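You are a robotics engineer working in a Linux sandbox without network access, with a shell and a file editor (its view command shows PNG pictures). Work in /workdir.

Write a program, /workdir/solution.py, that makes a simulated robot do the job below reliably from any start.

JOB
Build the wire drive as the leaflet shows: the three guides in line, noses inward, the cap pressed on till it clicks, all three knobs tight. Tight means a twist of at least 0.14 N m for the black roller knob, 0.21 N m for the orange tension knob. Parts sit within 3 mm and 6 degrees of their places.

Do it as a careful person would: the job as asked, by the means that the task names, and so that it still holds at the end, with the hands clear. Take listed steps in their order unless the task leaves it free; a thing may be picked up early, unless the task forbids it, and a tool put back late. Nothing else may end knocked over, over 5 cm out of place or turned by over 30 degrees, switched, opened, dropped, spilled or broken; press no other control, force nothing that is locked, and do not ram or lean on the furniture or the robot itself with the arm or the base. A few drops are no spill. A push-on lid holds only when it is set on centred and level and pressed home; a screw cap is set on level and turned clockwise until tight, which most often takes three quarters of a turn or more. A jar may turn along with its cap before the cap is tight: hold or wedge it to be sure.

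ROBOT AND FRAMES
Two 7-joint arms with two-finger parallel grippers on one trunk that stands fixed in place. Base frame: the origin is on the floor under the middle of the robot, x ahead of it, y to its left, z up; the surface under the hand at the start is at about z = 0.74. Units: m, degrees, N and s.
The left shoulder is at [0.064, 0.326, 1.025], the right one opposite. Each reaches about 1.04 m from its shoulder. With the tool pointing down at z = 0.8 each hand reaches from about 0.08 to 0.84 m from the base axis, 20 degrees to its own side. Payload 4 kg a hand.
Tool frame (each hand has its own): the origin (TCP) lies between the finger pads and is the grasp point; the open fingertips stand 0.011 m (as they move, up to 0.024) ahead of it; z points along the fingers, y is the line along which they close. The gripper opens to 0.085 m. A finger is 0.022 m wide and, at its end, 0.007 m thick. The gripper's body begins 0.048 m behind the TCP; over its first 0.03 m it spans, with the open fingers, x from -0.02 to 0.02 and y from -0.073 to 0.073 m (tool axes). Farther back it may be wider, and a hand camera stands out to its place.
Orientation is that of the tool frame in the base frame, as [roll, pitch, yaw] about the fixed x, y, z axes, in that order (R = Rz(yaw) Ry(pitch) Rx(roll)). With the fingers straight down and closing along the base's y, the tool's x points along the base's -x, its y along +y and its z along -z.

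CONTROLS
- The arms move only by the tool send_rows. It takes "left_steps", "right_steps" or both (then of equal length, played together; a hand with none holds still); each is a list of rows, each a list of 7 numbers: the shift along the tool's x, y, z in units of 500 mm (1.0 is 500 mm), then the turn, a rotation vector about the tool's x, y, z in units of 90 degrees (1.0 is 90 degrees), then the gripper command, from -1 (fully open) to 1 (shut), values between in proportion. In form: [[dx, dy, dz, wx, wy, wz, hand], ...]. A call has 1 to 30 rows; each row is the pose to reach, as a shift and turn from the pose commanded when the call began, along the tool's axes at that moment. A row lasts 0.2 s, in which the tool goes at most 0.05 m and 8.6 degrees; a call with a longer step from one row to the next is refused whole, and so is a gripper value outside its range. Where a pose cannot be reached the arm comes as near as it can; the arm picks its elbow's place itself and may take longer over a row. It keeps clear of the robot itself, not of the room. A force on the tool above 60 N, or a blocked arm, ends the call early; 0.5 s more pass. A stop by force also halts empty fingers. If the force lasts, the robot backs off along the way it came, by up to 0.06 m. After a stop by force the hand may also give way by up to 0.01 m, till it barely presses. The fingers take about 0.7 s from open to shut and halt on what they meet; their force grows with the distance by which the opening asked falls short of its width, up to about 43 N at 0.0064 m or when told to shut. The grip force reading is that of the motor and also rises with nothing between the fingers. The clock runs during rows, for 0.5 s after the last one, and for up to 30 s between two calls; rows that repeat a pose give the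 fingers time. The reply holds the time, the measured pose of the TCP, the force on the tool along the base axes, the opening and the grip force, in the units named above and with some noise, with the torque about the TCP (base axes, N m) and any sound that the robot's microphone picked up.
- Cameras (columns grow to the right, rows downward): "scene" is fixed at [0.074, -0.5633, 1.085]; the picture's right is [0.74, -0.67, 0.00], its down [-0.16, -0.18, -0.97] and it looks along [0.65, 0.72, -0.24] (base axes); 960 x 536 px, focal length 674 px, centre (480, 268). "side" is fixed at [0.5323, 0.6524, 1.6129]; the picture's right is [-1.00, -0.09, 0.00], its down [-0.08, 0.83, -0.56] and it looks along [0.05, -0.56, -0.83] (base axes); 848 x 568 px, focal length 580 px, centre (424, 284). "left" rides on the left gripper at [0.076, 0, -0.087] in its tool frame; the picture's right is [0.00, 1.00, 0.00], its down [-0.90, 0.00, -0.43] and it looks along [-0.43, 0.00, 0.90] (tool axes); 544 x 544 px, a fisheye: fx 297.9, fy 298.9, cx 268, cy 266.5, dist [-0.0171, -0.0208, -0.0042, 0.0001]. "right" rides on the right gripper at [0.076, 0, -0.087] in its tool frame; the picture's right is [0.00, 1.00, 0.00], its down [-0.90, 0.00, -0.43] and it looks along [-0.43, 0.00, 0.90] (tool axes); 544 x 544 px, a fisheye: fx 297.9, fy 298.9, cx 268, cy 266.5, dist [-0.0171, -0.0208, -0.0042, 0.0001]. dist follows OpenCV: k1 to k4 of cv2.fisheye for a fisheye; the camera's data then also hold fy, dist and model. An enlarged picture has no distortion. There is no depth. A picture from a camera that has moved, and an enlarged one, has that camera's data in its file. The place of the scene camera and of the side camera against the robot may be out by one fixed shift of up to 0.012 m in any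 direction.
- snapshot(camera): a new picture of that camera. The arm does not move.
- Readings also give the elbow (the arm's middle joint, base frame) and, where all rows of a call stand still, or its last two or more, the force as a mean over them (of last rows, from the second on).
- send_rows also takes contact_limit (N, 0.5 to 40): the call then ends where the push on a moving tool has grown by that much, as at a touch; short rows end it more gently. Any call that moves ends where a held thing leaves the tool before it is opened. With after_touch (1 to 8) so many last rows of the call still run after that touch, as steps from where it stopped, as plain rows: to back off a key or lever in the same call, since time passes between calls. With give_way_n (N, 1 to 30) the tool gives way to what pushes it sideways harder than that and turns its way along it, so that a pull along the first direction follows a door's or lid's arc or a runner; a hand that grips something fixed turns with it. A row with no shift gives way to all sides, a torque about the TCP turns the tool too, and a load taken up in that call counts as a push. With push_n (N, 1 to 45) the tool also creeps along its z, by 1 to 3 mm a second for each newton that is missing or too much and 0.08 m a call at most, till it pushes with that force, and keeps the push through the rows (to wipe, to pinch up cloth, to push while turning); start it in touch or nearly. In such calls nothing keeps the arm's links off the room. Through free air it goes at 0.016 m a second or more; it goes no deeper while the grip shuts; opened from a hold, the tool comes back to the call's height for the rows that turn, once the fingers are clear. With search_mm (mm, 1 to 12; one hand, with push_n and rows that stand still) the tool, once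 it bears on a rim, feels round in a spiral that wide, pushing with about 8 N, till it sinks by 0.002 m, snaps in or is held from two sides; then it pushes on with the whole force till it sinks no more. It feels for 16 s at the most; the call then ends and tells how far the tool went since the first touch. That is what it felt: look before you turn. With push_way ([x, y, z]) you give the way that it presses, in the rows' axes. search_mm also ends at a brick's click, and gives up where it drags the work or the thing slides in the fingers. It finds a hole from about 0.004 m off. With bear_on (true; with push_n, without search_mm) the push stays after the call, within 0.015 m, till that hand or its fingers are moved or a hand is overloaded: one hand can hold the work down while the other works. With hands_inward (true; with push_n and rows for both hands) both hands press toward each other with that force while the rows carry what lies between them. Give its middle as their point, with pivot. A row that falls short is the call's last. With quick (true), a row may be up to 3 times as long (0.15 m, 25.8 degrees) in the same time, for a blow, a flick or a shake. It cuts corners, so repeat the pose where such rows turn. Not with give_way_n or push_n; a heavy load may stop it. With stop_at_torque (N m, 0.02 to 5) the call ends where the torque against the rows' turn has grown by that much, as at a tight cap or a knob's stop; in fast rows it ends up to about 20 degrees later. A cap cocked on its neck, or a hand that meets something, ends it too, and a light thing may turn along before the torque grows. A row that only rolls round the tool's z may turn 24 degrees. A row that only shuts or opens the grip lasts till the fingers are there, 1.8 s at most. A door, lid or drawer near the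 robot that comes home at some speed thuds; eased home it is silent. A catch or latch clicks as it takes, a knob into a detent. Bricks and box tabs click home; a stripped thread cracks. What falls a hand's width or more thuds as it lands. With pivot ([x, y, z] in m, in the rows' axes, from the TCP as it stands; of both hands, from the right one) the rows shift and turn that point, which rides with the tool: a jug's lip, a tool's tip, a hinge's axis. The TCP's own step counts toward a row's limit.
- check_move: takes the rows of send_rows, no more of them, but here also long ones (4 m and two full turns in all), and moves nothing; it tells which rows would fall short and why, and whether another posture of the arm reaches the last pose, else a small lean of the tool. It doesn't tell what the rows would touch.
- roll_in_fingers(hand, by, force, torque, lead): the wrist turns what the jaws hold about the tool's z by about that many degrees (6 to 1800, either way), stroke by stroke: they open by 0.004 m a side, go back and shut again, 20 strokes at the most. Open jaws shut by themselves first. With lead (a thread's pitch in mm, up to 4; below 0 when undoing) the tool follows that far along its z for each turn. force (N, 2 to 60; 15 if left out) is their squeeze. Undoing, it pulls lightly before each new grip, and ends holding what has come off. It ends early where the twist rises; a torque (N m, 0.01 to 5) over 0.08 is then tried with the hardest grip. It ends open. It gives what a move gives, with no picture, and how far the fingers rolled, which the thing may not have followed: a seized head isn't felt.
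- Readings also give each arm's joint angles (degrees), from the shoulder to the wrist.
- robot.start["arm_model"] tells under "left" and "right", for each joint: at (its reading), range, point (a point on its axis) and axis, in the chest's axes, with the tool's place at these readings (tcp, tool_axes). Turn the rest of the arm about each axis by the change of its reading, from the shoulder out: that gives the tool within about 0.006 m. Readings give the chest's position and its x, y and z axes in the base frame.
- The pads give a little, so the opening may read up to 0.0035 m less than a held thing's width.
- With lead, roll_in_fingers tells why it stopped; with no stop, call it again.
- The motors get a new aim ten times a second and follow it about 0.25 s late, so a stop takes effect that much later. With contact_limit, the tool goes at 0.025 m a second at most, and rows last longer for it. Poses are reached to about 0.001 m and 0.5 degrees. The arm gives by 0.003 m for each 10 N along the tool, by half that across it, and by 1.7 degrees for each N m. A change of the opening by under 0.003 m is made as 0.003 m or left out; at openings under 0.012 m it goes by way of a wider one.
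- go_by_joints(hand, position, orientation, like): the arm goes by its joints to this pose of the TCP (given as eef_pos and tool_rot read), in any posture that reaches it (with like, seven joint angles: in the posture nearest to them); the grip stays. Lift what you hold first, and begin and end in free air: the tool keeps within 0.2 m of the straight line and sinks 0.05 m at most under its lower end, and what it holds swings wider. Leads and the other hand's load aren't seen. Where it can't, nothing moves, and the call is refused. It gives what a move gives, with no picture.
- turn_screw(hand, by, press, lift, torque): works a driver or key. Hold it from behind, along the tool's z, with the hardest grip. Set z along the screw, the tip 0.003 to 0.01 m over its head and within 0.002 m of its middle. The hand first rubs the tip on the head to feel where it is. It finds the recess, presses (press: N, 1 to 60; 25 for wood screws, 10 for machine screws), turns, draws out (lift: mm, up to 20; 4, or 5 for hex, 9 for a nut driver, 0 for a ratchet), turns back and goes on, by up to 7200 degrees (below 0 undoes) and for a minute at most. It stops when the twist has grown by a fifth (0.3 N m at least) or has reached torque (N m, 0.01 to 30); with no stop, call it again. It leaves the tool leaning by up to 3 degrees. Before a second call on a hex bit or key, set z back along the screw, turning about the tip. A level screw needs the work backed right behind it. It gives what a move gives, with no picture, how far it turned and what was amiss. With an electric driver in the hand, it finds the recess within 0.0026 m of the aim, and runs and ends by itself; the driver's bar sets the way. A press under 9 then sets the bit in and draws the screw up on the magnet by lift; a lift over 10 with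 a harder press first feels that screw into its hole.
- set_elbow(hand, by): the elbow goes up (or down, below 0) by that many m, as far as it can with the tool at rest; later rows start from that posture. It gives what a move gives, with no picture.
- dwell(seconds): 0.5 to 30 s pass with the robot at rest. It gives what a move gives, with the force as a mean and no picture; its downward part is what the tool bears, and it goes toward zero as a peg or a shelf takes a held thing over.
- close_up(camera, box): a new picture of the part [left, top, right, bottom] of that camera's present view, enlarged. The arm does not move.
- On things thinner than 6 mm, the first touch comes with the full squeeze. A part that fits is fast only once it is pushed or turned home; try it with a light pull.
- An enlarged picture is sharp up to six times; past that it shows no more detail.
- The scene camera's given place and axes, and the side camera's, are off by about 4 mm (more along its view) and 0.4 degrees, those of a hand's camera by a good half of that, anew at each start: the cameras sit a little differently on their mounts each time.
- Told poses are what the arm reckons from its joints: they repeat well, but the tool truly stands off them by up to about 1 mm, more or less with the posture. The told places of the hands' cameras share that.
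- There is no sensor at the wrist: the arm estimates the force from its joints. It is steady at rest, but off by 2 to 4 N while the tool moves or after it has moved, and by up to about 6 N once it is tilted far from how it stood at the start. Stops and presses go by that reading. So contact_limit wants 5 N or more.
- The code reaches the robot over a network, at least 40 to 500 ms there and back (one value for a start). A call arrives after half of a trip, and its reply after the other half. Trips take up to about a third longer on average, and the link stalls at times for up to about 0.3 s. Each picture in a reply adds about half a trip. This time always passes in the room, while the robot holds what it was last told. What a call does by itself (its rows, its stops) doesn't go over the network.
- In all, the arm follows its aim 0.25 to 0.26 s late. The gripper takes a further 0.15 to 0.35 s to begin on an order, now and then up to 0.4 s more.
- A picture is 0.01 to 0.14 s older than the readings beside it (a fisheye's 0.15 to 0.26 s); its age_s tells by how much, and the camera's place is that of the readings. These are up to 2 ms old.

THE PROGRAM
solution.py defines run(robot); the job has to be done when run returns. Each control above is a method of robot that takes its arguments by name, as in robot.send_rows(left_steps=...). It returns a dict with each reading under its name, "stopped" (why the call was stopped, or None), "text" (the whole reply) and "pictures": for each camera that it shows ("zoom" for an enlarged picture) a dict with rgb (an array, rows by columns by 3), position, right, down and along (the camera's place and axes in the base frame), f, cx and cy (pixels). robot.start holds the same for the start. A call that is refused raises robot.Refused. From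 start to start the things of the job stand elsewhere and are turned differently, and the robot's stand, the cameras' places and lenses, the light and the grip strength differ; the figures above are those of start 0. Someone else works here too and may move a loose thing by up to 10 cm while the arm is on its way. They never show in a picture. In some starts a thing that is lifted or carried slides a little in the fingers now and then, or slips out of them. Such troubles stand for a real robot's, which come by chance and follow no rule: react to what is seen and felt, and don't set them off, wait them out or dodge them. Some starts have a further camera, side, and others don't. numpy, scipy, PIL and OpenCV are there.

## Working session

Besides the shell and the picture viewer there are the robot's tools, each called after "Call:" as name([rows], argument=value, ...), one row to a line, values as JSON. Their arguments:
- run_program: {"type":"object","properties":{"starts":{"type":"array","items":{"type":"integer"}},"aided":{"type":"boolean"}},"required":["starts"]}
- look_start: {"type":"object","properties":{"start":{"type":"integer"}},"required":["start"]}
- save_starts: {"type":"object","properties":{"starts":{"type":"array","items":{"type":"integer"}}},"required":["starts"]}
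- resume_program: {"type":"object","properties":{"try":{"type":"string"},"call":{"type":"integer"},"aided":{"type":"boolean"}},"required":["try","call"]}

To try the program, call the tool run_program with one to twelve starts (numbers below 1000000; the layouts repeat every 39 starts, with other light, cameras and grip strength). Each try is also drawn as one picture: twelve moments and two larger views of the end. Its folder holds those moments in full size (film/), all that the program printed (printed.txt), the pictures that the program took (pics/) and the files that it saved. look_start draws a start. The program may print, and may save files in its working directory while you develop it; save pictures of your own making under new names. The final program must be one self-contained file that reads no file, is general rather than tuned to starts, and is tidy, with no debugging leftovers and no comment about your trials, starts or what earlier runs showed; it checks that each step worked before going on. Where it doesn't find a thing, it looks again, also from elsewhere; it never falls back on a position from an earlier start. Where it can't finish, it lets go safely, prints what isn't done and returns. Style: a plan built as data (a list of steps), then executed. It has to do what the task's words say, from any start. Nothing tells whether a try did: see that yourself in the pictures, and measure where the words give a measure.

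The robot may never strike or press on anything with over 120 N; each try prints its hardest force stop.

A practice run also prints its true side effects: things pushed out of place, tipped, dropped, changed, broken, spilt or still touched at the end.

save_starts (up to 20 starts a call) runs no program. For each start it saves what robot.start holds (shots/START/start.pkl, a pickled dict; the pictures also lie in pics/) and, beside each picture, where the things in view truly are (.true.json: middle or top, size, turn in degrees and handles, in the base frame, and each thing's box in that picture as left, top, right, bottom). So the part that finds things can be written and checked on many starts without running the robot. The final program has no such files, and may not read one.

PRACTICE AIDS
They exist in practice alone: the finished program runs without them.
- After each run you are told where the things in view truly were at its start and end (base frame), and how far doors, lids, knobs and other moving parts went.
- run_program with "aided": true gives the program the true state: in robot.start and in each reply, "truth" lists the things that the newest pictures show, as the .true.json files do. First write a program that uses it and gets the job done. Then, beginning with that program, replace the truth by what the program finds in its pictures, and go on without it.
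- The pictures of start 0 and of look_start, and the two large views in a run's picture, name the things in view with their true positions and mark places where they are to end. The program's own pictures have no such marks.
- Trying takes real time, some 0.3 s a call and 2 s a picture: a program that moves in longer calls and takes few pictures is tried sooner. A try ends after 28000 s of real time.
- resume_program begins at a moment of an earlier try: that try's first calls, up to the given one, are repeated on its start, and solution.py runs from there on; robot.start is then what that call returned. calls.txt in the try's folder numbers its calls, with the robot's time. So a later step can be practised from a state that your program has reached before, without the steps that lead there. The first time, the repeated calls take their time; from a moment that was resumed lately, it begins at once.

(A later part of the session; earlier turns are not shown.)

```bash
cd /workdir && cat src/d_view.py src/e_arm.py
```

```text
# ---------------------------------------------------------------- pictures


def to_pixels(picture, d):
    """Where points, given in the camera's frame, lie in a fisheye or an enlarged picture."""
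    if picture.get("model") != "fisheye":
        return d[..., :2] / np.maximum(d[..., 2:], 1) * picture["f"] + (picture["cx"], picture["cy"])
    angle = np.arctan2(norm(d[..., :2]), d[..., 2])
    bent = angle * (1 + sum(k * angle ** (2 * i + 2) for i, k in enumerate(picture["dist"])))
    return unit(d[..., :2]) * bent[..., None] * (picture["f"], picture["fy"]) + (picture["cx"], picture["cy"])


def doubled(normals):
    return np.c_[normals[:, 0] ** 2 - normals[:, 1] ** 2, 2 * normals[:, 0] * normals[:, 1]]


class View:
    """A hand camera's picture with the poses of the camera (x right, y down, z along the view) and the hand."""

    def __init__(self, picture, tool, mount, opening):
        self.picture, self.tool, self.camera = picture, tool, tool @ mount
        self.hand = hand_shape(opening), tool
        self.size = np.array(picture["rgb"].shape[1::-1])
        self.log = cv2.GaussianBlur(np.log(picture["rgb"].astype(np.float32) + 8), (0, 0), 1.0)
        self.fields = {}

    @property
    def eye(self):
        return self.camera[:3, 3]

    def project(self, points, camera=None):
        return to_pixels(self.picture, apply(inv(self.camera if camera is None else camera), points))

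    def scale(self, point):
        """Pixels to the mm at that point."""
        return self.picture["f"] / max(apply(inv(self.camera), point)[2], 1)

    def sample(self, image, pixels):
        """The image's values at a two-dimensional array of pixels."""
        return cv2.remap(image, np.asarray(pixels, np.float32), None, cv2.INTER_LINEAR)

    def field(self, blur):
        """Edge directions as (cos, sin) of twice their angle, with a length of up to 1 for a clear edge."""
        blur = max(1.0, round(blur * 2) / 2)
        if blur not in self.fields:
            soft = cv2.GaussianBlur(self.log, (0, 0), 0.5 * blur)
            gx, gy = (cv2.Sobel(soft, cv2.CV_32F, *d) / 8 for d in ((1, 0), (0, 1)))
            xx, yy, xy = (cv2.GaussianBlur((a * b).sum(2), (0, 0), 0.6 * blur)
                          for a, b in ((gx, gx), (gy, gy), (gx, gy)))
            floor = 4 * np.median(xx + yy) + (0.06 / (1.5 + blur)) ** 2
            self.fields[blur] = np.dstack([xx - yy, 2 * xy]) / (xx + yy + floor)[..., None]
        return self.fields[blur]

    def sees(self, points, bodies):
        """Which points lie in the picture, and behind neither the hand nor the bodies."""
        pixels = self.project(points)
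        seen = ((pixels > 4) & (pixels < self.size - 5)).all(-1)
        for shape, T in [*bodies, self.hand]:
            seen[seen] = ~shape.hides(apply(inv(T), points[seen]), apply(inv(T), self.eye))
        return seen

    def edges(self, shape, T, others):
        """The model's edge points that this picture should show, their pixels, and their normals there."""
        edges = shape.edges(apply(inv(T), self.eye))
        edges = edges[self.sees(apply(T, edges[:, :3]), [(shape, T), *others])]
        pixels = self.project(apply(T, edges[:, :3]))
        along = unit(self.project(apply(T, edges[:, :3] + 0.1 * edges[:, 3:])) - pixels)
        return edges[:, :3], pixels, along[:, ::-1] * (1, -1)

    def agreement(self, shape, T, others):
        """How well the picture shows the model's edges, the inner ones too (up to 1), and how many there are."""
        _, pixels, normals = self.edges(shape, T, others)
        if len(pixels) < 24:
            return 0.0, 0
        values = (self.sample(self.field(0.25 * self.scale(T[:3, 3])), pixels[None])[0] * doubled(normals)).sum(1)
        inner = values[np.argsort(norm(pixels - pixels.mean(0)))[:len(values) // 6]]
        return min(values.mean(), inner.mean() + 0.3), len(values)

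    def snap(self, pixels, normals, reach):
        """How far along its normal the picture's edge lies from each pixel, and a weight for it."""
        steps = np.arange(-np.ceil(2 * reach) - 2, np.ceil(2 * reach) + 3) / 2
        line = pixels[:, None] + steps[:, None] * normals[:, None]
        aside = (normals[:, ::-1] * (1.3, -1.3))[:, None]
        profile = sum(self.sample(self.log, line + k * aside) for k in (-1, 0, 1)) / 3
        slope = norm(profile[:, 2:] - profile[:, :-2])
        before, here, after = slope[:, :-2], slope[:, 1:-1], slope[:, 2:]
        steps = steps[2:-2]
        merit = ((here > before) & (here >= after)) * np.sqrt(here) * np.exp(-0.5 * (steps / (0.6 * reach)) ** 2)
        best = np.arange(len(pixels)), merit.argmax(1)
        fine = (before - after)[best] / np.minimum((before + after - 2 * here)[best], -1e-9) / 4
        weight = np.clip((here[best] - 0.012) / 0.05, 0, 1) * (merit[best] > 0)
        return steps[best[1]] + np.clip(fine, -0.25, 0.25), weight


def match(view, shape, poses, others, spread, step, axes=((1, 0, 0), (0, 1, 0))):
    """Tries the poses, each shifted over a grid along two axes; gives the one that suits the edges best."""
    line = np.arange(-np.ceil(spread / step), np.ceil(spread / step) + 1) * step
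    grid = np.array(list(product(line, line))) @ np.array(axes, float)
    best = -1.0, poses[0]
    for T in poses:
        points, pixels, normals = view.edges(shape, T, others)
        if len(points) < 12:
            continue
        every = slice(None, None, 1 + len(points) // 400)
        pixels, normals, middle = pixels[every], normals[every], apply(T, points.mean(0))
        field = view.field(0.7 * step * view.scale(middle))
        moved = np.float32(pixels) + np.float32(view.project(middle + grid) - view.project(middle))[:, None]
        scores = view.sample(field, moved).reshape(len(grid), -1) @ np.float32(doubled(normals)).ravel() / len(pixels)
        if scores.max() > best[0]:
            best = scores.max(), shift(*grid[scores.argmax()]) @ T
    return best[1]


def adjust(sights, model, start, sigma, reaches):
    """Least squares on edges. A sight is (view, shape, others); model(x, i) gives the poses of camera and
    thing in sight i. The parameters x are held to their start by sigma."""
    x, sigma = np.array(start, float), np.array(sigma, float)
    for reach in reaches:
        rows, errors, weights = [], [], []
        for i, (view, shape, others) in enumerate(sights):
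            view.camera, T = model(x, i)
            points, pixels, normals = view.edges(shape, T, others)
            if len(points) == 0:
                continue
            scale = view.scale(apply(T, points.mean(0)))
            offsets, weight = view.snap(pixels, normals, max(1.5, reach * scale))
            trials = [model(x + 0.01 * e, i) for e in np.eye(len(x))]
            rows.append(np.array([((view.project(apply(U, points), C) - pixels) * normals).sum(1)
                                  for C, U in trials]).T / (0.01 * scale))
            errors.append(offsets / scale)
            weights.append(weight)
        if not rows:
            break
        J, e, w, dx = np.vstack(rows), np.concatenate(errors), np.concatenate(weights), np.zeros(len(x))
        for _ in range(6):
            W = w / (1 + ((e - J @ dx) / (0.4 * reach)) ** 2) / 0.5 ** 2
            dx = np.linalg.solve(J.T @ (J * W[:, None]) + np.diag(sigma ** -2), J.T @ (W * e) + (start - x) / sigma ** 2)
        x = x + dx
    return x


Fit = namedtuple("Fit", "pose score count")

FLAT = (3, 3, 0.01, 0.01, 0.01, 3)  # how free a thing is that rests on a level surface


def refine(view, shape, T, sigma, others, reaches=(1.2, 0.8, 0.5, 0.4), depth=3.0):
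    """The pose near T that fits the picture best. Sigma tells how free each of its six parameters is, and
    depth how far the camera's place may be out along the line of sight."""
    view, camera = copy(view), view.camera
    sight = unit(apply(T, shape.middle) - view.eye)

    def model(x, _):
        return shift(*-x[6] * sight) @ camera, nudged(T, x[:6])

    view.camera, T = model(adjust([(view, shape, others)], model, np.zeros(7), (*sigma, depth), reaches), 0)
    return Fit(T, *view.agreement(shape, T, others))


def locate(view, kind, guess, others, spread, swing):
    """Finds a resting part within the spread and the swing of a guess."""
    step = 0.6 if kind.folds > 20 else 1.2
    swing = min(swing, 180 / kind.folds) if kind.folds else 0
    n = int(np.radians(swing) * kind.radius / step)
    middle = apply(guess, kind.shape.middle)
    poses = [about(middle, k * swing / (n + 0.5)) @ guess for k in range(-n, n + 1)]
    fit = refine(view, kind.shape, match(view, kind.shape, poses, others, spread, step), FLAT, others)
    return with_nozzles(view, fit.pose, others) if kind is CENTRE_GUIDE else fit


def with_nozzles(view, T, others):
    """The centre guide's fit, turned so that its nozzles lie where the picture shows brass."""
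    warmth = view.log[..., 0] - view.log[..., 2]
    white = np.median(view.sample(warmth, view.project(around(T, 4, 29, 29))[None]))
    poses, evidence = [T @ turn(z=a) for a in range(-90, 90, 2)], []
    for U in poses:
        points = apply(U, NOZZLES)
        brass = np.clip(view.sample(warmth, view.project(points)[None])[0] - white, 0, 0.6) - 0.2
        evidence.append(brass[view.sees(points, [(CENTRE_GUIDE.shape, U), *others])].sum())
    evidence = sum(np.roll(evidence, k) for k in range(-2, 3)) / 5
    fit = refine(view, CENTRE_GUIDE.shape, poses[evidence.argmax()], FLAT, others)
    return fit if evidence.max() > 1.5 else Fit(T, 0.0, 0)


def locate_base(view, guess, others, spread, swing):
    if not swing:
        T = match(view, BASE, [guess], others, spread, 0.5)
        return refine(view, BASE, T, (2, 2, 0.01, 0.01, 0.01, 0.3), others, (1.8, 1.2, 0.7, 0.5), 1.0)
    poses = [shift(z=z) @ guess @ turn(z=a) for a in range(-swing, swing + 1) for z in (-4, 0, 4)]
    T = match(view, BASE, poses, others, spread, 1.0)
    return refine(view, BASE, T, (3, 3, 3, 0.4, 0.4, 3), others, (1.8, 1.2, 0.7, 0.5), 0.01)


# ---------------------------------------------------------------- the arms

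DOWN = np.diag([-1.0, 1.0, -1.0, 1.0])  # fingers down, the camera on the robot's side
OPEN = 85.0


class Trouble(Exception):
    """Something did not go as it should; the step may be tried again."""


class Hopeless(Exception):
    """The job cannot be finished."""


def fingertip(opening):
    """How far the fingertips stand ahead of the TCP; they swing on links."""
    return np.sqrt(57.5 ** 2 - (opening / 2 - 5.7) ** 2) - 33.3


def hand_shape(opening):
    h, e = opening / 2, fingertip(opening)
    hand = Shape().solid(-17, 17, -45, 45, -100, -48)
    for x, y0, y1, z0, z1 in [(11, h, h + 7.5, e - 38, e), (7.5, h + 7.5, h + 13.6, e - 38, e - 4),
                              (19.5, h + 4, h + 19, e - 58, e - 39), (13.5, h + 19, h + 32, e - 58, e - 40),
                              (19.5, 8, max(68, h + 33), -100, e - 58)]:
        hand.solid(-x, x, y0, y1, z0, z1).solid(-x, x, -y1, -y0, z0, z1)
    return hand


@lru_cache
def hand_points(opening):
    """Points on the hand's outside, with its wrist and camera."""
    bulky = [(-40, 40, -40, 40, -180, -95), (58, 100, -16, 16, -118, -78), (-58, -30, -16, 16, -120, -76)]
    points = []
    for box in hand_shape(opening).boxes + bulky:
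        pitch = 3.8 if box[5] > 0 else 9 if box[5] > -50 else 14
        ticks = [np.linspace(a, b, 2 + int((b - a) / pitch)) for a, b in zip(box[0::2], box[1::2])]
        grid = np.array(list(product(*ticks)))
        on_faces = np.isclose(grid, box[0::2]) | np.isclose(grid, box[1::2])
        points.append(grid[(on_faces.sum(1) > 1) | np.isclose(grid[:, 2], box[5])])
    return np.vstack(points)


def hand_yaw(tool):
    return np.degrees(np.arctan2(-tool[0, 1], tool[1, 1]))


def camera_pose(picture):
    T = shift(*np.multiply(picture["position"], 1000))
    T[:3, :3] = Rotation.from_matrix(np.c_[picture["right"], picture["down"], picture["along"]]).as_matrix()
    return T


class Arm:
    def __init__(self, robot, side, sounds):
        self.robot, self.side, self.sounds, self.reply, self.command = robot, side, sounds, robot.start, -1.0
        model = robot.start["arm_model"][side]
        joints = (np.array(model["point"]) + robot.start["chest position"]) * 1000
        self.shoulder = np.r_[joints[0, :2], joints[1, 2]]
        self.links = norm(joints[3] - joints[1]), norm(joints[5] - joints[3])
        self.hand_length = norm(self.tool[:3, 3] - joints[5])
        self.senses = np.sign(model["axis"][0][2]), -np.sign(np.dot(model["axis"][6], self.tool[:3, 2]))
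        self.lens = robot.start["pictures"][side]
        self.mount = self.told_mount = inv(self.tool) @ camera_pose(self.lens)

    def call(self, control, **arguments):
        """Runs one of the robot's controls; tells why it stopped early, if it did."""
        try:
            self.reply = getattr(self.robot, control)(**arguments)
        except self.robot.Refused as refusal:
            raise Trouble(f"{control} was refused: {refusal}") from refusal
        self.sounds.append(str(self.reply.get("heard", "")))
        return self.reply["stopped"]

    def read(self, name):
        return np.array(self.reply[f"{self.side}_{name}"])

    @property
    def tool(self):
        T = shift(*self.read("eef_pos") * 1000)
        T[:3, :3] = Rotation.from_euler("xyz", self.read("tool_rot"), degrees=True).as_matrix()
        return T

    @property
    def opening(self):
        return float(self.read("gripper_width")) * 1000

    @property
    def down(self):
        """Straight down, in the tool's axes."""
        return (-self.tool[2, :3]).tolist()

    def to_wrist(self, tool):
        return tool[:3, 3] - self.hand_length * tool[:3, 2] - self.shoulder

    def spare_reach(self, tool):
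        return sum(self.links) - norm(self.to_wrist(tool))

    def azimuth(self, tool):
        d = self.to_wrist(tool)
        return np.degrees(np.arctan2(d[1], d[0]))

    def wrist_roll(self, tool):
        """About the last joint's angle: 0 with the camera away from the shoulder, at its ends toward it."""
        return wrap(hand_yaw(tool) - self.azimuth(tool) + 180)

    def upright(self, point, roll):
        """The pose at that point with the fingers down and the wrist at that roll."""
        return shift(*point) @ turn(z=self.azimuth(shift(*point) @ DOWN) + roll - 180) @ DOWN

    def drawn_in(self, tool, spare=8.0):
        """The pose, if need be shifted level toward the shoulder till it is in reach."""
        d = self.to_wrist(tool)
        radius = np.sqrt((sum(self.links) - spare) ** 2 - d[2] ** 2)
        return shift(*d[:2] * min(0.0, radius / norm(d[:2]) - 1)) @ tool

    def follow(self, poses, **options):
        """Runs through the poses, one to a row; tells why it stopped early, if it did."""
        for first in range(0, len(poses), 30):
            here, rows = inv(self.tool), []
            if first:
                here = inv(poses[first - 1])
            for T in poses[first:first + 30]:
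                step = here @ T
                rows.append([*map(float, step[:3, 3] / 500), *map(float, rotvec(step) / 90), self.command])
            if self.call("send_rows", **{f"{self.side}_steps": rows}, **options):
                return self.reply["stopped"]
        return None

    def line(self, goal, pace=20.0, start=None):
        start = self.tool if start is None else start
        d = gap(start, goal)
        n = int(max(norm(d[:3]) / pace, norm(d[3:]) / 5)) + 1
        return [nudged(start, d * k / n) for k in range(1, n + 1)]

    def move(self, goal, pace=20.0, **options):
        return self.follow(self.line(goal, pace), **options)

    def glide(self, poses):
        """Follows a way on which nothing should stop the hand."""
        if self.follow(poses):
            raise Trouble(f"the {self.side} hand was {self.reply['stopped']}")

    def rise(self, by):
        if by > 0:
            self.glide(self.line(self.drawn_in(shift(z=by) @ self.tool, 3), 10))

    def settle(self, goal, within=0.25):
        """Moves to a near pose in free air, and corrects what the joints' play leaves."""
        for _ in range(4):
            self.glide(self.line(goal))
            error = gap(self.tool, goal)
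            if norm(error[:2]) < within and abs(error[2]) < 0.7 and norm(error[3:]) < 0.4:
                return
        if norm(error[:3]) > 2 or norm(error[3:]) > 1.5:
            raise Trouble(f"the {self.side} hand does not get to its pose")

    def travel(self, goal, height):
        """Up till the TCP is at that height, across with the wrist rolling the way that it can, and down."""
        if abs(self.read("joint angles")[2]) > 45:
            self.call("set_elbow", hand=self.side, by=0.2)
        start = self.tool
        height = max(height, goal[2, 3])
        a, b = (self.drawn_in(shift(z=max(0.0, height - T[2, 3])) @ T) for T in (start, goal))
        swing = self.wrist_roll(b) + self.azimuth(b) - self.wrist_roll(a) - self.azimuth(a)
        rest = gap(a, nudged(b, [0, 0, 0, 0, 0, -swing]))
        n = int(max(norm(rest[:3]) / 35, (abs(swing) + norm(rest[3:])) / 7)) + 2
        shares = np.arange(1, n + 1) / n
        across = [nudged(nudged(a, rest * s), [0, 0, 0, 0, 0, swing * s]) for s in shares]
        for poses in ([self.line(a, 25)] if a[2, 3] > start[2, 3] + 1 else []) + [across]:
            for first in range(0, len(poses), 22):
                lead = self.line(poses[first], 45)[:-1]
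                self.glide(lead + [self.drawn_in(T, 4) for T in poses[first:first + 22]])
        if norm(gap(self.tool, b)[:3]) > 15:
            raise Trouble(f"the {self.side} hand fell short on its way")
        self.settle(goal, 1.5)

    def straighten(self):
        """Takes the posture with the elbow up, in which no joint but the last is near its end."""
        q, tool = self.read("joint angles"), self.tool
        if q[1] > -10 and abs(q[2]) < 50 and abs(q[4]) < 70:
            return
        tool = self.upright(tool[:3, 3], np.clip(self.wrist_roll(tool), -150, 150))
        d, (a, b) = self.to_wrist(tool), self.links
        elbow = np.arccos(np.clip((d @ d - a * a - b * b) / (2 * a * b), -1, 1))
        rise = np.arctan2(norm(d[:2]), d[2]) - np.arctan2(b * np.sin(elbow), a + b * np.cos(elbow))
        rise, elbow = np.degrees([rise, elbow])
        like = [self.senses[0] * self.azimuth(tool), rise, 0, elbow, 0, 180 - rise - elbow,
                self.senses[1] * self.wrist_roll(tool)]
        self.call("go_by_joints", hand=self.side, position=(tool[:3, 3] / 1000).tolist(), like=[*map(float, like)],
                  orientation=Rotation.from_matrix(tool[:3, :3]).as_euler("xyz", degrees=True).tolist())

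    def fingers(self, opening, wait=True):
        """Opens to that width, now or with the next move; 0 grips with the full force."""
        self.command = float(np.clip(1 - 2 * opening / OPEN, -1, 1))
        if wait:
            self.follow([self.tool] * 3)

    def view(self, picture):
        tool = camera_pose(picture) @ inv(self.told_mount)
        tool[:3, 3] = self.tool[:3, 3]
        return View(picture, tool, self.mount, max(self.opening, 0))

    def snapshot(self):
        return self.view(self.robot.snapshot(camera=self.side)["pictures"][self.side])

    def look(self, points):
        """An enlarged picture that takes in the points."""
        pixels = to_pixels(self.lens, apply(inv(self.tool @ self.mount), points))
        size = self.lens["rgb"].shape[0]
        half = np.clip(np.ptp(pixels, axis=0).max() / 2, size / 12, 0.33 * size)
        middle = (pixels.min(0) + pixels.max(0)) / 2 - size / 2
        middle *= min(1.0, (0.58 * size - 1.25 * half) / (norm(middle) + 1e-9))
        middle = np.clip(middle + size / 2, half + 2, size - half - 2)
        box = [int(v) for v in (*(middle - half), *(middle + half))]
        return self.view(self.robot.close_up(camera=self.side, box=box)["pictures"]["zoom"])
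```

```bash
cd /workdir && cat src/f_bench.py src/g_plan.py
```

```text
# ---------------------------------------------------------------- the bench from above

CELL = 2.0
GRID = np.stack(np.meshgrid(np.arange(150, 1150, CELL), np.arange(-700, 900, CELL), indexing="ij"), -1)
LABEL = shift(-45, -56)  # the middle of the base's yellow label, which is 50 long

Blob = namedtuple("Blob", "point area colour")


def disc(diameter):
    n = int(diameter / CELL) | 1
    return cv2.getStructuringElement(cv2.MORPH_ELLIPSE, (n, n))


def patches(mask):
    count, labels = cv2.connectedComponents(np.uint8(mask))
    return (labels == i for i in range(1, count))


class Overview:
    """A fisheye picture laid out on the grid: which cells it shows, and how far they differ from the bare table."""

    def __init__(self, view):
        self.view, self.level = view, TABLE + 10
        self.colour, self.seen = self.laid_out(self.level)
        red = self.colour[..., 0]
        usual = np.median(self.colour[self.seen & (red <= np.percentile(red[self.seen], 40))], axis=0)
        self.contrast = norm(self.colour - usual) - 0.03
        for _ in range(2):
            bare = np.float32(self.bare)
            sums = cv2.GaussianBlur(self.colour * bare[..., None], (0, 0), 12) + 0.02 * usual
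            self.contrast = norm(self.colour - sums / (cv2.GaussianBlur(bare, (0, 0), 12)[..., None] + 0.02))

    @property
    def bare(self):
        return self.seen & (self.contrast < 0.1)

    def laid_out(self, z):
        view, points = self.view, np.dstack([GRID, np.full(GRID.shape[:2], z)])
        seen = norm(GRID - view.eye[:2]) < view.eye[2] - z
        seen[seen] = unit(points[seen] - view.eye) @ view.camera[:3, 2] > 0.68
        seen[seen] = ~view.hand[0].hides(apply(inv(view.tool), points[seen]), apply(inv(view.tool), view.eye), -2)
        pixels = np.zeros(GRID.shape)
        pixels[seen] = view.project(points[seen])
        log = np.log(view.sample(cv2.GaussianBlur(np.float32(view.picture["rgb"]), (0, 0), 0.9), pixels) + 2)
        return log[..., [0, 2]] - log[..., [1]], seen

    def base_guesses(self):
        """The poses in which the base may stand, going by what looks like its label."""
        colour, seen = self.laid_out(TABLE + PLATE)
        yellow = np.uint8(seen & (colour[..., 1] < -0.65) & (colour[..., 0] < 0.5))
        for patch in patches(cv2.morphologyEx(yellow, cv2.MORPH_CLOSE, disc(6))):
            middle, sides, angle = cv2.minAreaRect(np.float32(GRID[patch]))
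            if 40 < max(sides) < 58 and 5 < min(sides) < 20:
                for way in (0, 180):
                    yield shift(*middle, TABLE + PLATE) @ turn(z=angle + way + 90 * np.argmax(sides)) @ inv(LABEL)

    def blobs(self, base):
        """The small things that stand out from the table, the clearest first."""
        seen = self.seen.copy()
        if base is not None:
            points = np.c_[GRID[seen], np.full(seen.sum(), self.level)]
            seen[seen] = ~BASE.hides(apply(inv(base), points), apply(inv(base), self.view.eye), -5)
        for least in (0.17, 0.1):
            marked = np.uint8(~seen | (self.contrast > least))
            small = marked & ~cv2.morphologyEx(marked, cv2.MORPH_OPEN, disc(70)) & seen
            for patch in patches(cv2.morphologyEx(small, cv2.MORPH_OPEN, disc(6))):
                if patch.sum() * CELL ** 2 > 120:
                    yield Blob(np.r_[GRID[patch].mean(0), self.level], patch.sum() * CELL ** 2,
                               np.median(self.colour[patch], axis=0))

    def empty_at(self, point, radius):
        return self.bare[norm(GRID - point[:2]) < radius].mean() > 0.93


class Bench:
    """Where the table has been seen bare; all else may be in the hands' way."""

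    def __init__(self):
        self.bare = np.zeros(GRID.shape[:2], bool)
        self.room = np.zeros(GRID.shape[:2], np.float32)

    def note(self, overview, base):
        self.bare |= overview.bare
        free = self.bare if base is None else self.bare | (norm(GRID - base[:2, 3]) < 150)
        taken = cv2.morphologyEx(np.uint8(~free), cv2.MORPH_OPEN, disc(50))
        inside, outside = (cv2.distanceTransform(mask, cv2.DIST_L2, 5) for mask in (taken, 1 - taken))
        self.room = (outside - inside) * CELL

    def distance(self, points):
        """About how far the points are from the clutter, which is taken to narrow with height."""
        i, j = np.clip((points[:, :2] - GRID[0, 0]) / CELL, 0, np.array(self.room.shape) - 1).astype(int).T
        return self.room[i, j] + 0.25 * (points[:, 2] - TABLE)


# ---------------------------------------------------------------- choosing how to hold a part

Hold = namedtuple("Hold", "grip tilt tool")  # tool: the tool's pose in the part's frame
Stance = namedtuple("Stance", "cost tool")
Route = namedtuple("Route", "cost arm hold take put", defaults=(None,) * 4)
TILTS = (0, -5, 5, -10, 10, -15, 15, -20, 20, -30, 30)


def holds(kind):
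    for tilt, grip in product(TILTS, kind.grips):
        dip = abs(np.sin(np.radians(tilt)))
        aside = -np.sign(tilt) * min(4.0, 12 * dip)
        for flip in (0, 180) if kind.folds == 1 else (0,):
            yield Hold(grip, tilt, shift(z=grip.low + (10 - abs(aside)) * dip) @ turn(z=grip.heading + 90 + flip)
                       @ DOWN @ turn(y=tilt) @ shift(x=aside, z=-fingertip(grip.width)))


def clearance(points, obstacles):
    return min([shape.distance(apply(inv(T), points)).min() for shape, T in obstacles], default=np.inf)


def best_stance(arm, tools, opening, moves, obstacles, bench, roomy, roll=0):
    """Of the tool poses the one that is best in reach, also after each of the moves, clear of the obstacles
    by about roomy, and near that roll of the wrist."""
    points, best = hand_points(opening), Stance(np.inf, None)
    near = [(shape, T) for shape, T in obstacles if norm(T[:2, 3] - tools[0][:2, 3]) < 260]
    for tool in tools:
        spare = min(arm.spare_reach(move @ tool) for move in [np.eye(4), *moves])
        wrist = arm.wrist_roll(tool)
        cost = max(0, 25 - spare) / 10 + max(0, abs(wrist) - 140) / 8 + abs(wrist - roll) / 200
        if spare > 5 and abs(wrist) < 165 and cost < best.cost:
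            hand = apply(tool, points)
            room = clearance(hand, near)
            cost += 8 * max(0, 1 - room / roomy) ** 2 if room > 0.1 * roomy else np.inf
            cost += np.clip(10 - bench.distance(hand).min(), 0, 60) / 8
            best = min(best, Stance(cost, tool), key=lambda stance: stance.cost)
    return best
```

```bash
cd /workdir && cat src/h_job.py
```

```text
# ---------------------------------------------------------------- the job

HOVER = 60.0  # a carried part's foot over the plate
HIGH = 1000.0  # the TCP while the table is looked over
DETOUR = 6.0  # what it costs to put a part down and take it anew
ATTEMPTS = 8
SURVEY = [(570, 190), (800, 200), (800, 470), (550, 470), (570, -50), (760, -50), (790, -320), (550, -320)]


@dataclass(eq=False)
class Part:
    """A loose part."""
    kind: Kind
    pose: np.ndarray


Load = namedtuple("Load", "arm kind hold held")  # held: the tool's pose in the part's frame, as seen


class Job:
    def __init__(self, robot):
        self.sounds = []
        self.arms = [Arm(robot, side, self.sounds) for side in ("left", "right")]
        self.active, self.load = self.arms[0], None
        self.base, self.bench, self.parts, self.seated, self.doubts = None, Bench(), [], [], []

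    # ---- what is known

    def fitted(self, but=None):
        return [(place.kind.shape, self.base @ place.seat) for place in self.seated if place is not but]

    def bodies(self, but=None):
        built = [] if self.base is None else [(BASE, self.base), *self.fitted(but)]
        return built + [(part.kind.shape, part.pose) for part in self.parts if part is not but]

    def loose(self, kind):
        return [part for part in self.parts if part.kind is kind]

    def missing(self):
        needed = [place.kind for place in PLACES if place not in self.seated]
        return [kind for kind in KINDS if len(self.loose(kind)) < needed.count(kind)]

    def complete(self):
        return self.base is not None and not self.missing()

    def clear_height(self):
        """The height of the TCP at which an empty hand passes over all."""
        top = max([38.5] + [place.seat[2, 3] + place.kind.height for place in self.seated])
        return TABLE + PLATE + top + (65 if self.missing() else 40)

    def park(self, arm):
        roll = np.clip(arm.wrist_roll(arm.tool), -90, 90)
        arm.travel(arm.upright([330, 1.45 * arm.shoulder[1], HIGH], roll), HIGH)

    def arm_for(self, spot):
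        return min(self.arms, key=lambda arm: norm(arm.shoulder[:2] - spot[:2]) - 60 * (arm is self.active))

    def use(self, arm):
        if arm is not self.active:
            self.park(self.active)
        self.active = arm

    # ---- finding things

    def scan(self, spot, roll=0):
        """Looks down on the table from over the spot and takes note of what has come or gone."""
        arm = self.arm_for(spot)
        self.use(arm)
        if self.load is None:
            arm.fingers(OPEN, wait=False)
        tool = arm.upright([*spot, HIGH], roll) @ shift(x=-arm.mount[0, 3])
        arm.travel(arm.drawn_in(tool, 15), self.clear_height())
        overview = Overview(arm.snapshot())
        if self.base is None:
            for fit in (locate_base(overview.view, guess, [], 8, 6) for guess in overview.base_guesses()):
                if fit.score > 0.35:
                    self.base = level(fit.pose, TABLE + PLATE)
        if self.load is not None:
            return
        self.bench.note(overview, self.base)
        self.parts = [part for part in self.parts if not overview.empty_at(part.pose[:3, 3], part.kind.radius + 4)]
        tried = []
        for blob in overview.blobs(self.base):
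            known = [(shape, T) for shape, T in self.bodies() if shape is not BASE]
            if clearance(blob.point[None], known) > 12 and all(norm(blob.point - p) > 12 for p in tried):
                tried.append(blob.point)
                self.identify(arm, blob)

    def identify(self, arm, blob):
        """Takes an enlarged picture of a blob and notes the part that explains it best, if any does."""
        view = arm.look(around(shift(*blob.point), 45 if blob.area > 1500 else 30, -10, 20))
        found = []
        for kind in KINDS:
            mismatch = norm(blob.colour - kind.colour)
            if mismatch < 1.0 and blob.area > 0.6 * kind.radius ** 2:
                rise = (view.eye[2] - TABLE - 0.55 * kind.height) / (view.eye[2] - blob.point[2])
                x, y, _ = view.eye + rise * (blob.point - view.eye) - kind.shape.middle
                pose, score, count = locate(view, kind, shift(x, y, TABLE), self.bodies(), 13, 180)
                score -= 0.25 * max(0, mismatch - 0.25)
                if score > (0.42 if kind.folds > 20 else 0.58):
                    found.append((count * (score - 0.3), Part(kind, pose)))
        if found:
            part = max(found, key=lambda f: f[0])[1]
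            if all(norm(part.pose[:2, 3] - other.pose[:2, 3]) > 14 for other in self.parts):
                self.parts.append(part)

    def lookouts(self, near):
        """Spots to look from, with the wrist's roll: all over the table, round the base, and all over again."""
        def nearest(spots):
            return spots if near is None else sorted(spots, key=lambda spot: norm(near[:2] - spot))

        yield from ((spot, 0) for spot in nearest(SURVEY))
        if self.base is not None:
            ring = apply(self.base, [(150, 0, 0), (0, 130, 0), (-150, 0, 0), (0, -130, 0)])[:, :2]
            yield from ((spot, roll) for roll in (0, 110) for spot in nearest(list(ring)))
        for roll in (100, -100):
            yield from ((spot, roll) for spot in nearest(list(product((420, 680), (560, 300, 40, -220, -440)))))

    def search(self, found, near=None):
        for spot, roll in self.lookouts(near):
            if found():
                break
            self.scan(spot, roll)
        return found()

    def circle(self, arm, points, stations=((-110, 0), (0, 0), (110, 0))):
        """Pictures of the points from several sides; a station is the wrist's roll and a height."""
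        self.use(arm)
        arm.fingers(OPEN, wait=False)
        way = 1 if arm.wrist_roll(arm.tool) < 0 else -1
        for roll, rise in stations:
            tool = arm.upright([*points.mean(0)[:2], self.clear_height() + rise], way * roll) @ shift(x=-15)
            arm.travel(arm.drawn_in(tool, 15), self.clear_height())
            yield arm.look(points)

    def calibrate(self, arm):
        """Finds how the camera sits on the hand, from views of the base."""
        sights, start = [], self.base
        for view in self.circle(arm, around(start, 75, 0, 20), ((-110, 5), (0, 60), (0, 0), (110, 5))):
            pose, score, _ = locate_base(view, start, [], 12, 3)
            if score < 0.35:
                self.base = None
                raise Trouble("the base is not where it was")
            sights.append((view, inv(view.camera) @ pose))
        sigma = np.array([2.5, 2.5, 2.5, 0.3, 0.3, 0.3, 5, 5, 0.5, 0.01, 0.01, 3])

        def model(x, i):
            return sights[i][0].tool @ nudged(arm.told_mount, x[:6]), nudged(start, x[6:])

        def misfit(x):
            poses = [model(x, i) for i in range(len(sights))]
            errors = [gap(inv(camera) @ base, seen) for (camera, base), (_, seen) in zip(poses, sights)]
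            return np.r_[np.ravel(np.array(errors) / (0.3, 0.3, 0.5, 1, 1, 0.3)), x / sigma]

        x = least_squares(misfit, np.zeros(12)).x
        x = adjust([(view, BASE, []) for view, _ in sights], model, x, sigma, (1.5, 1, 0.7, 0.5))
        arm.mount, self.base = nudged(arm.told_mount, x[:6]), nudged(start, x[6:])

    def survey(self):
        """Finds the base and the parts, and calibrates the hand cameras."""
        for arm in self.arms:
            arm.straighten()
        self.park(self.arms[1])
        self.active = self.arms[0]
        for spot in SURVEY:
            self.scan(spot)
        self.search(self.complete)
        if self.base is None:
            raise Trouble("the base is not to be seen")
        for arm in sorted(self.arms, key=lambda arm: arm is not self.active):
            self.calibrate(arm)

    def sight_base(self, arm):
        """Takes the base's pose anew from where the hand is, which cancels the arm's own errors there."""
        others = self.fitted()
        if self.load is not None:
            others.append((self.load.kind.shape, arm.tool @ inv(self.load.held)))
        pose, score, _ = locate_base(arm.look(around(self.base, 80, 0, 20)), self.base, others, 3, 0)
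        if score < 0.35:
            self.doubts.append(self.base[:3, 3])
            self.base = None
            raise Trouble("the base is not where it was")
        self.base = pose

    # ---- choosing arms and holds

    def route(self, kind, part, targets, turning=False):
        """The best arm and hold to take the part, if one is given, and to put it in one of the target poses."""
        best, obstacles = Route(np.inf), self.bodies(but=part)
        moves = [shift(z=min(60, TABLE + PLATE + HOVER - targets[0][2, 3]))]
        moves += [about(targets[0][:3, 3], angle) for angle in (-50, 50) if turning]
        for hold, arm in product(holds(kind), self.arms):
            cost = (abs(hold.tilt) / 4 + 2 * DETOUR * (turning and hold.tilt != 0)
                    + 0.7 * kind.grips.index(hold.grip) + 0.5 * (arm is not self.active))
            take = Stance(0, arm.tool)
            if cost < best.cost and isinstance(part, Part):
                take = best_stance(arm, [part.pose @ S @ hold.tool for S in kind.likenesses], hold.grip.width + 14,
                                   [shift(z=45)], obstacles, self.bench, 12, arm.wrist_roll(arm.tool))
            if cost + take.cost < best.cost:
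                put = best_stance(arm, [T @ hold.tool for T in targets], hold.grip.width + 4, moves, obstacles,
                                  self.bench, 4, 90 if turning else arm.wrist_roll(take.tool))
                if cost + take.cost + put.cost < best.cost:
                    best = Route(cost + take.cost + put.cost, arm, hold, take.tool, put.tool)
        return best

    def seats(self, place):
        return [self.base @ place.seat @ S for S in place.kind.likenesses]

    def free_spot(self, kind):
        """A bare place on the table with room around it, in reach of both arms if there is one."""
        cells = GRID[::5, ::5][self.bench.bare[::5, ::5]]
        points = np.c_[cells, np.full(len(cells), TABLE + 5)]
        room = np.min([shape.distance(apply(inv(T), points)) - 25 * (shape is BASE) for shape, T in self.bodies()]
                      + [self.bench.distance(points) + 10], axis=0) - kind.radius
        reach = np.max([norm(cells - arm.shoulder[:2]) for arm in self.arms], axis=0)
        merit = np.minimum(room, 20) * 4 + np.minimum(room, 50) - np.maximum(reach - 660, 0) / 2 - reach / 50
        return shift(*cells[merit.argmax()], TABLE)

    # ---- handling

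    def take(self, part, route):
        """Takes a close look at the part, grips it and checks the grip."""
        arm, kind, width = route.arm, part.kind, route.hold.grip.width
        self.use(arm)
        arm.fingers(width + 14, wait=False)
        arm.travel(shift(z=42) @ route.take, self.clear_height())
        self.parts.remove(part)
        self.doubts.append(part.pose[:3, 3])
        view = arm.look(around(part.pose, kind.radius + 10, 0, kind.height))
        pose, score, _ = locate(view, kind, part.pose, self.bodies(), 8, 9)
        if score < 0.4 or abs(gap(part.pose, pose)[5]) > 15:
            raise Trouble("it is not where it was")
        tool = pose @ inv(part.pose) @ route.take
        arm.glide(arm.line(shift(z=42) @ tool))
        if arm.move(shift(z=1) @ tool, 5, contact_limit=8):
            raise Trouble("the hand met something on its way down")
        arm.settle(tool)
        arm.fingers(0)
        if abs(arm.opening - width) > 2.5:
            raise Trouble("the fingers did not close on it as they should")
        view = arm.look(around(pose, kind.radius + 5, 0, kind.height))
        guess = level(view.tool @ inv(route.hold.tool), pose[2, 3])
        pose, score, _ = locate(view, kind, guess, self.bodies(), 3, 2 if kind.folds == 1 else 9)
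        if score < 0.35 or norm(gap(guess, pose)[:2]) > 3:
            pose = guess
        self.load = Load(arm, kind, route.hold, inv(pose) @ view.tool)

    def check_hold(self):
        """Looks how the part sits in the fingers; allows for it having slid along them."""
        arm, kind, hold, held = self.load
        if arm.opening < hold.grip.width - 3:
            raise Trouble("it has left the fingers")
        view = arm.look(around(arm.tool @ inv(held), kind.radius + 5, 0, kind.height))
        was, others = view.tool @ inv(held), self.bodies()
        turns = np.linspace(-0.4, 0.4, 5) * 360 / kind.folds if kind.folds > 2 else [0]
        slid = match(view, kind.shape, [was @ turn(z=a) for a in turns], others, 7, 0.5,
                     ((0, 0, 1), view.tool[:3, 1] / 4))
        kept, slid = (refine(view, kind.shape, T, (0.3, 0.3, 3, 1.5, 1.5, 3), others) for T in (was, slid))
        now, score, _ = slid if slid.score > kept.score + 0.1 else kept
        slide = gap(was, now)
        if score < 0.3 or lean(now) > 4 or abs(slide[2]) > (1.5 if hold.tilt else 6.5):
            raise Trouble("it has slid in the fingers")
        if abs(slide[2]) > 1:
            self.load = self.load._replace(held=shift(z=-slide[2]) @ held)

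    def carry(self, tool):
        """Lifts the held part over all, and brings it to that pose of the tool."""
        self.load.arm.travel(tool, TABLE + PLATE + HOVER + self.load.held[2, 3])

    def let_go(self, rise):
        arm, width = self.load.arm, self.load.hold.grip.width
        self.load = None
        arm.fingers(width + 5)
        arm.rise(rise)

    def set_down(self, tool):
        """Stands the held part on the table."""
        arm, kind, _, held = self.load
        self.carry(shift(z=45) @ tool)
        arm.move(shift(z=-2) @ tool, 4, contact_limit=8)
        if arm.tool[2, 3] > tool[2, 3] + 12:
            self.bench.bare &= norm(GRID - tool[:2, 3]) > 60
            raise Trouble("the free spot is taken")
        self.parts.append(Part(kind, level(arm.tool @ inv(held), TABLE)))
        self.let_go(45)
        self.doubts.clear()

    def relay(self, part, place):
        """Moves a part to a free spot, from which it can be taken as its seat needs."""
        spot = self.free_spot(part.kind) @ turn(z=heading(self.base @ place.seat))
        for angles in ([0], range(0, 360, 15)):
            route = self.route(part.kind, part, [spot @ turn(z=a) for a in angles])
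            if route.cost < DETOUR or len(angles) > 1 and route.cost < np.inf:
                self.take(part, route)
                self.set_down(route.put)
                return

    def insert(self, place, put):
        """Brings the held part over its seat and lowers it there; a knob is started on its thread."""
        arm, _, hold, _ = self.load
        seat = inv(self.base) @ put @ inv(hold.tool)
        self.carry(shift(z=HOVER - seat[2, 3]) @ put)
        self.sight_base(arm)
        self.check_hold()
        tool = self.base @ seat @ self.load.held
        arm.glide(arm.line(shift(z=place.entry + 8) @ tool))
        arm.settle(shift(z=place.entry + 2) @ tool)
        self.sounds.clear()
        bottom = tool[2, 3] + place.rest
        arm.move(shift(z=place.rest - 2) @ tool, 2, contact_limit=10)
        if arm.tool[2, 3] > bottom + 2:
            arm.follow([arm.tool] * 3, push_n=10, search_mm=4, push_way=arm.down)
            arm.move(shift(z=bottom - 2 - arm.tool[2, 3]) @ arm.tool, 2, contact_limit=10)
        self.check_hold()
        if (arm.tool @ inv(self.load.held))[2, 3] > (self.base @ seat)[2, 3] + place.rest + 2.5:
            raise Trouble("it does not go on")
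        if place.tight:
            self.swing(arm, place, arm.tool, self.leeway(arm, place, arm.tool)[0], True)
        self.let_go(HOVER - seat[2, 3] - place.rest)
        if place.tight:
            self.sight_base(arm)

    def check_seat(self, arm, place):
        """Notes the part as seated if a picture shows it so."""
        kind, seat = place.kind, self.base @ place.seat @ shift(z=place.rest)
        view = arm.look(around(seat, kind.radius + 10, 0, kind.height))
        pose, score, _ = locate(view, kind, seat, self.bodies(), 3, 180 if kind.folds > 2 else 8)
        error = gap(seat, pose)
        if score < 0.35 or norm(error[:2]) > 2.8:
            self.doubts.append(seat[:3, 3])
            raise Trouble("it is not on its seat")
        if kind.folds in (1, 2) and abs(error[5]) > 4:
            self.parts.append(Part(kind, pose))
            raise Trouble("it is not in line")
        self.seated.append(place)
        self.doubts.clear()

    def reach_for(self, place, kind, opening, rise):
        """Brings a hand over a seated part; gives the route and the tool's pose at the part."""
        route = self.route(kind, place, self.seats(place), place.tight > 0)
        if route.cost == np.inf:
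            raise Hopeless("no hand can get at it")
        arm, in_base = route.arm, inv(self.base) @ route.put
        self.use(arm)
        arm.fingers(opening, wait=False)
        arm.travel(shift(z=rise) @ route.put, self.clear_height())
        self.sight_base(arm)
        return route, self.base @ in_base

    # ---- turning knobs

    def leeway(self, arm, place, tool):
        """How far the tool can swing from that pose about a knob's axis, clockwise (below 0) and the other way."""
        axis, limits = (self.base @ place.seat)[:3, 3], []
        points, obstacles = hand_points(place.kind.grips[0].width + 8), self.bodies(but=place)
        for way in (-1, 1):
            angle = 0
            while abs(angle) < 170:
                T = about(axis, angle + 5 * way) @ tool
                if (arm.spare_reach(T) < 5 or way * arm.wrist_roll(T) > 155
                        or clearance(apply(T, points), obstacles) < 0.5):
                    break
                angle += 5 * way
            limits.append(angle)
        return limits

    def swing(self, arm, place, tool, angle, gripping):
        """Swings the hand about a knob's axis to that angle from the pose; tells whether the twist stopped it."""
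        axis, start = (self.base @ place.seat)[:3, 3], wrap(hand_yaw(arm.tool) - hand_yaw(tool))
        rows = 30 if gripping else 2 + int(abs(angle - start) / 7)
        poses = [about(axis, a) @ tool for a in np.linspace(start, angle, rows + 1)[1:]]
        return arm.follow(poses, stop_at_torque=place.tight + 0.16) if gripping else arm.glide(poses)

    def stroke(self, arm, place, tool, start, end):
        """Grips the knob with the hand swung to one angle, and turns it to the other."""
        self.swing(arm, place, tool, start, False)
        arm.fingers(0)
        stiff = self.swing(arm, place, tool, end, True)
        arm.fingers(place.kind.grips[0].width + 8)
        return stiff

    def sight_knob(self, arm, place):
        """A knob's pose in the base's frame, with its height."""
        kind, seat, others = place.kind, self.base @ place.seat, self.bodies(but=place)
        view = arm.look(around(seat, kind.radius + 6, 0, kind.height))
        pose = locate(view, kind, seat, others, 6, 180).pose
        return refine(view, kind.shape, pose, (3, 3, 3, 0.01, 0.01, 3), others, depth=0.01).pose

    def holds_fast(self, arm, place, hold, tool):
        """Whether the knob is down, and stays as it is under well over its twist or the slipping hardest grip."""
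        fold, before = 360 / place.kind.folds, self.sight_knob(arm, place)
        if before[2, 3] > (self.base @ place.seat)[2, 3] + 3:
            return False
        ahead, back = self.leeway(arm, place, tool)
        start = np.clip(wrap(hand_yaw(arm.tool) - hand_yaw(tool)), ahead + 1.25 * fold, back - fold / 2)
        start += wrap(heading(before) - heading(tool @ inv(hold.tool)) - start, fold)
        self.stroke(arm, place, tool, start, start - 0.75 * fold)
        return abs(wrap(heading(self.sight_knob(arm, place)) - heading(before), fold)) < fold / 7

    # ---- the plan's actions

    def seat(self, place):
        """Brings a part to its seat, by way of a free spot where one hold will not do well for both ends."""
        kind, turning = place.kind, place.tight > 0

        def choose():
            routes = [(part, self.route(kind, part, self.seats(place), turning)) for part in self.loose(kind)]
            return min(routes, key=lambda r: r[1].cost)

        if not self.search(lambda: self.loose(kind), self.active.tool[:3, 3]):
            raise Hopeless("it is not to be seen")
        part, route = choose()
        if route.cost > DETOUR and route.cost > DETOUR + self.route(kind, None, self.seats(place), turning).cost:
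            self.relay(part, place)
            part, route = choose()
        if route.cost == np.inf:
            raise Trouble("no hand can bring it to its seat")
        self.take(part, route)
        self.insert(place, route.put)
        self.check_seat(route.arm, place)

    def align(self, place):
        """Looks whether a seated part is still in line, and seats it anew if not."""
        if place not in self.seated:
            return self.seat(place)
        route, _ = self.reach_for(place, place.kind, 40, 40)
        self.seated.remove(place)
        return self.check_seat(route.arm, place)

    def press(self, place):
        """Pushes the cap home with the shut fingers."""
        top = place.kind.height
        route, tool = self.reach_for(place, replace(place.kind, grips=[Grip(0, 0, top, top)]), 0, 35)
        arm = route.arm
        arm.settle(shift(z=6) @ tool)
        arm.move(shift(z=-3) @ tool, 1, contact_limit=8)
        arm.follow([arm.tool] * 12, push_n=32, push_way=arm.down)
        home = arm.tool[2, 3] < tool[2, 3] + 2
        arm.rise(35)
        if not (home or any("snap" in sound or "click" in sound for sound in self.sounds)):
            raise Trouble("it has not clicked")

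    def screw(self, place):
        """Turns a knob down till it is tight."""
        route, tool = self.reach_for(place, place.kind, place.kind.grips[0].width + 10, 28)
        arm, tool = route.arm, shift(z=place.rest / 3) @ tool
        arm.settle(shift(z=26) @ tool)
        if arm.move(shift(z=1) @ tool, 4, contact_limit=8):
            raise Trouble("the hand met something on its way down")
        turns = 0
        while turns < 4 * place.rest / PITCH:
            if route.hold.tilt:
                ahead, back = self.leeway(arm, place, tool)
                back = min(back, ahead + 170)
                stiff = self.stroke(arm, place, tool, back, ahead) or turns > place.rest / PITCH - 1
                turns += max(back - ahead, 60) / 360
            else:
                stiff = arm.call("roll_in_fingers", hand=arm.side, by=1800, lead=PITCH, torque=place.tight + 0.08)
                turns += max(arm.reply.get("fingers rolled", 0), 180) / 360
                arm.settle(about(tool[:3, 3], hand_yaw(arm.tool) - hand_yaw(tool)) @ tool, 0.5)
            if stiff and self.holds_fast(arm, place, route.hold, tool):
                return arm.rise(28)
        raise Trouble("it does not get tight")

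    # ---- running the plan

    def put_away(self):
        """Stands what the hand holds on a free spot."""
        arm, kind, hold, held = self.load
        self.use(arm)
        spot = self.free_spot(kind)
        stance = best_stance(arm, [spot @ turn(z=a) @ held for a in range(0, 360, 15)], hold.grip.width + 5,
                             [shift(z=45)], self.bodies(), self.bench, 10, arm.wrist_roll(arm.tool))
        if stance.tool is None:
            self.bench.bare &= norm(GRID - spot[:2, 3]) > 60
            raise Trouble("there is no room to put it down")
        self.set_down(stance.tool)

    def free_hand(self):
        """Takes the hand up from whatever it was at, and puts down what it holds."""
        arm = self.active
        if self.load is not None and arm.opening < self.load.hold.grip.width - 3:
            self.doubts.insert(0, arm.tool[:3, 3])
            self.load = None
        if self.load is None:
            arm.fingers(min(OPEN, max(arm.opening + 6, OPEN * (1 - arm.command) / 2)))
        arm.rise(self.clear_height() - arm.tool[2, 3])
        if self.base is None and not self.search(lambda: self.base is not None, arm.tool[:3, 3]):
            raise Hopeless("the base is not to be seen")
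        if self.load is not None:
            self.put_away()

    def recover(self):
        """Frees the hand, and looks where something may have moved or fallen."""
        self.free_hand()
        while self.doubts and not self.complete():
            self.scan(self.doubts.pop(0)[:2])
        self.doubts.clear()

    def persist(self, name, action, *arguments):
        """Tries an action till it has worked."""
        for attempt in range(ATTEMPTS):
            try:
                if attempt:
                    self.recover()
                return action(*arguments)
            except Trouble as trouble:
                print(f"{name}: {trouble}")
        raise Hopeless(f"{name} has failed too often")

    def withdraw(self):
        """Lets go of everything and takes the hand out of the way."""
        for move in (self.free_hand, self.free_hand, lambda: self.park(self.active)):
            try:
                move()
            except (Trouble, Hopeless) as trouble:
                print(f"withdrawing: {trouble}")


def run(robot):
    job, steps = Job(robot), [(f"{action} the {place.kind.name}", action, place) for action, place in PLAN]
    try:
        job.persist("look the bench over", job.survey)
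        while steps:
            name, action, place = steps[0]
            job.persist(name, getattr(job, action), place)
            steps.pop(0)
    except Hopeless as reason:
        print(f"Stopped: {reason}.")
    job.withdraw()
    print(f"Not done: {', '.join(name for name, *_ in steps)}." if steps else "The wire drive is built.")
```

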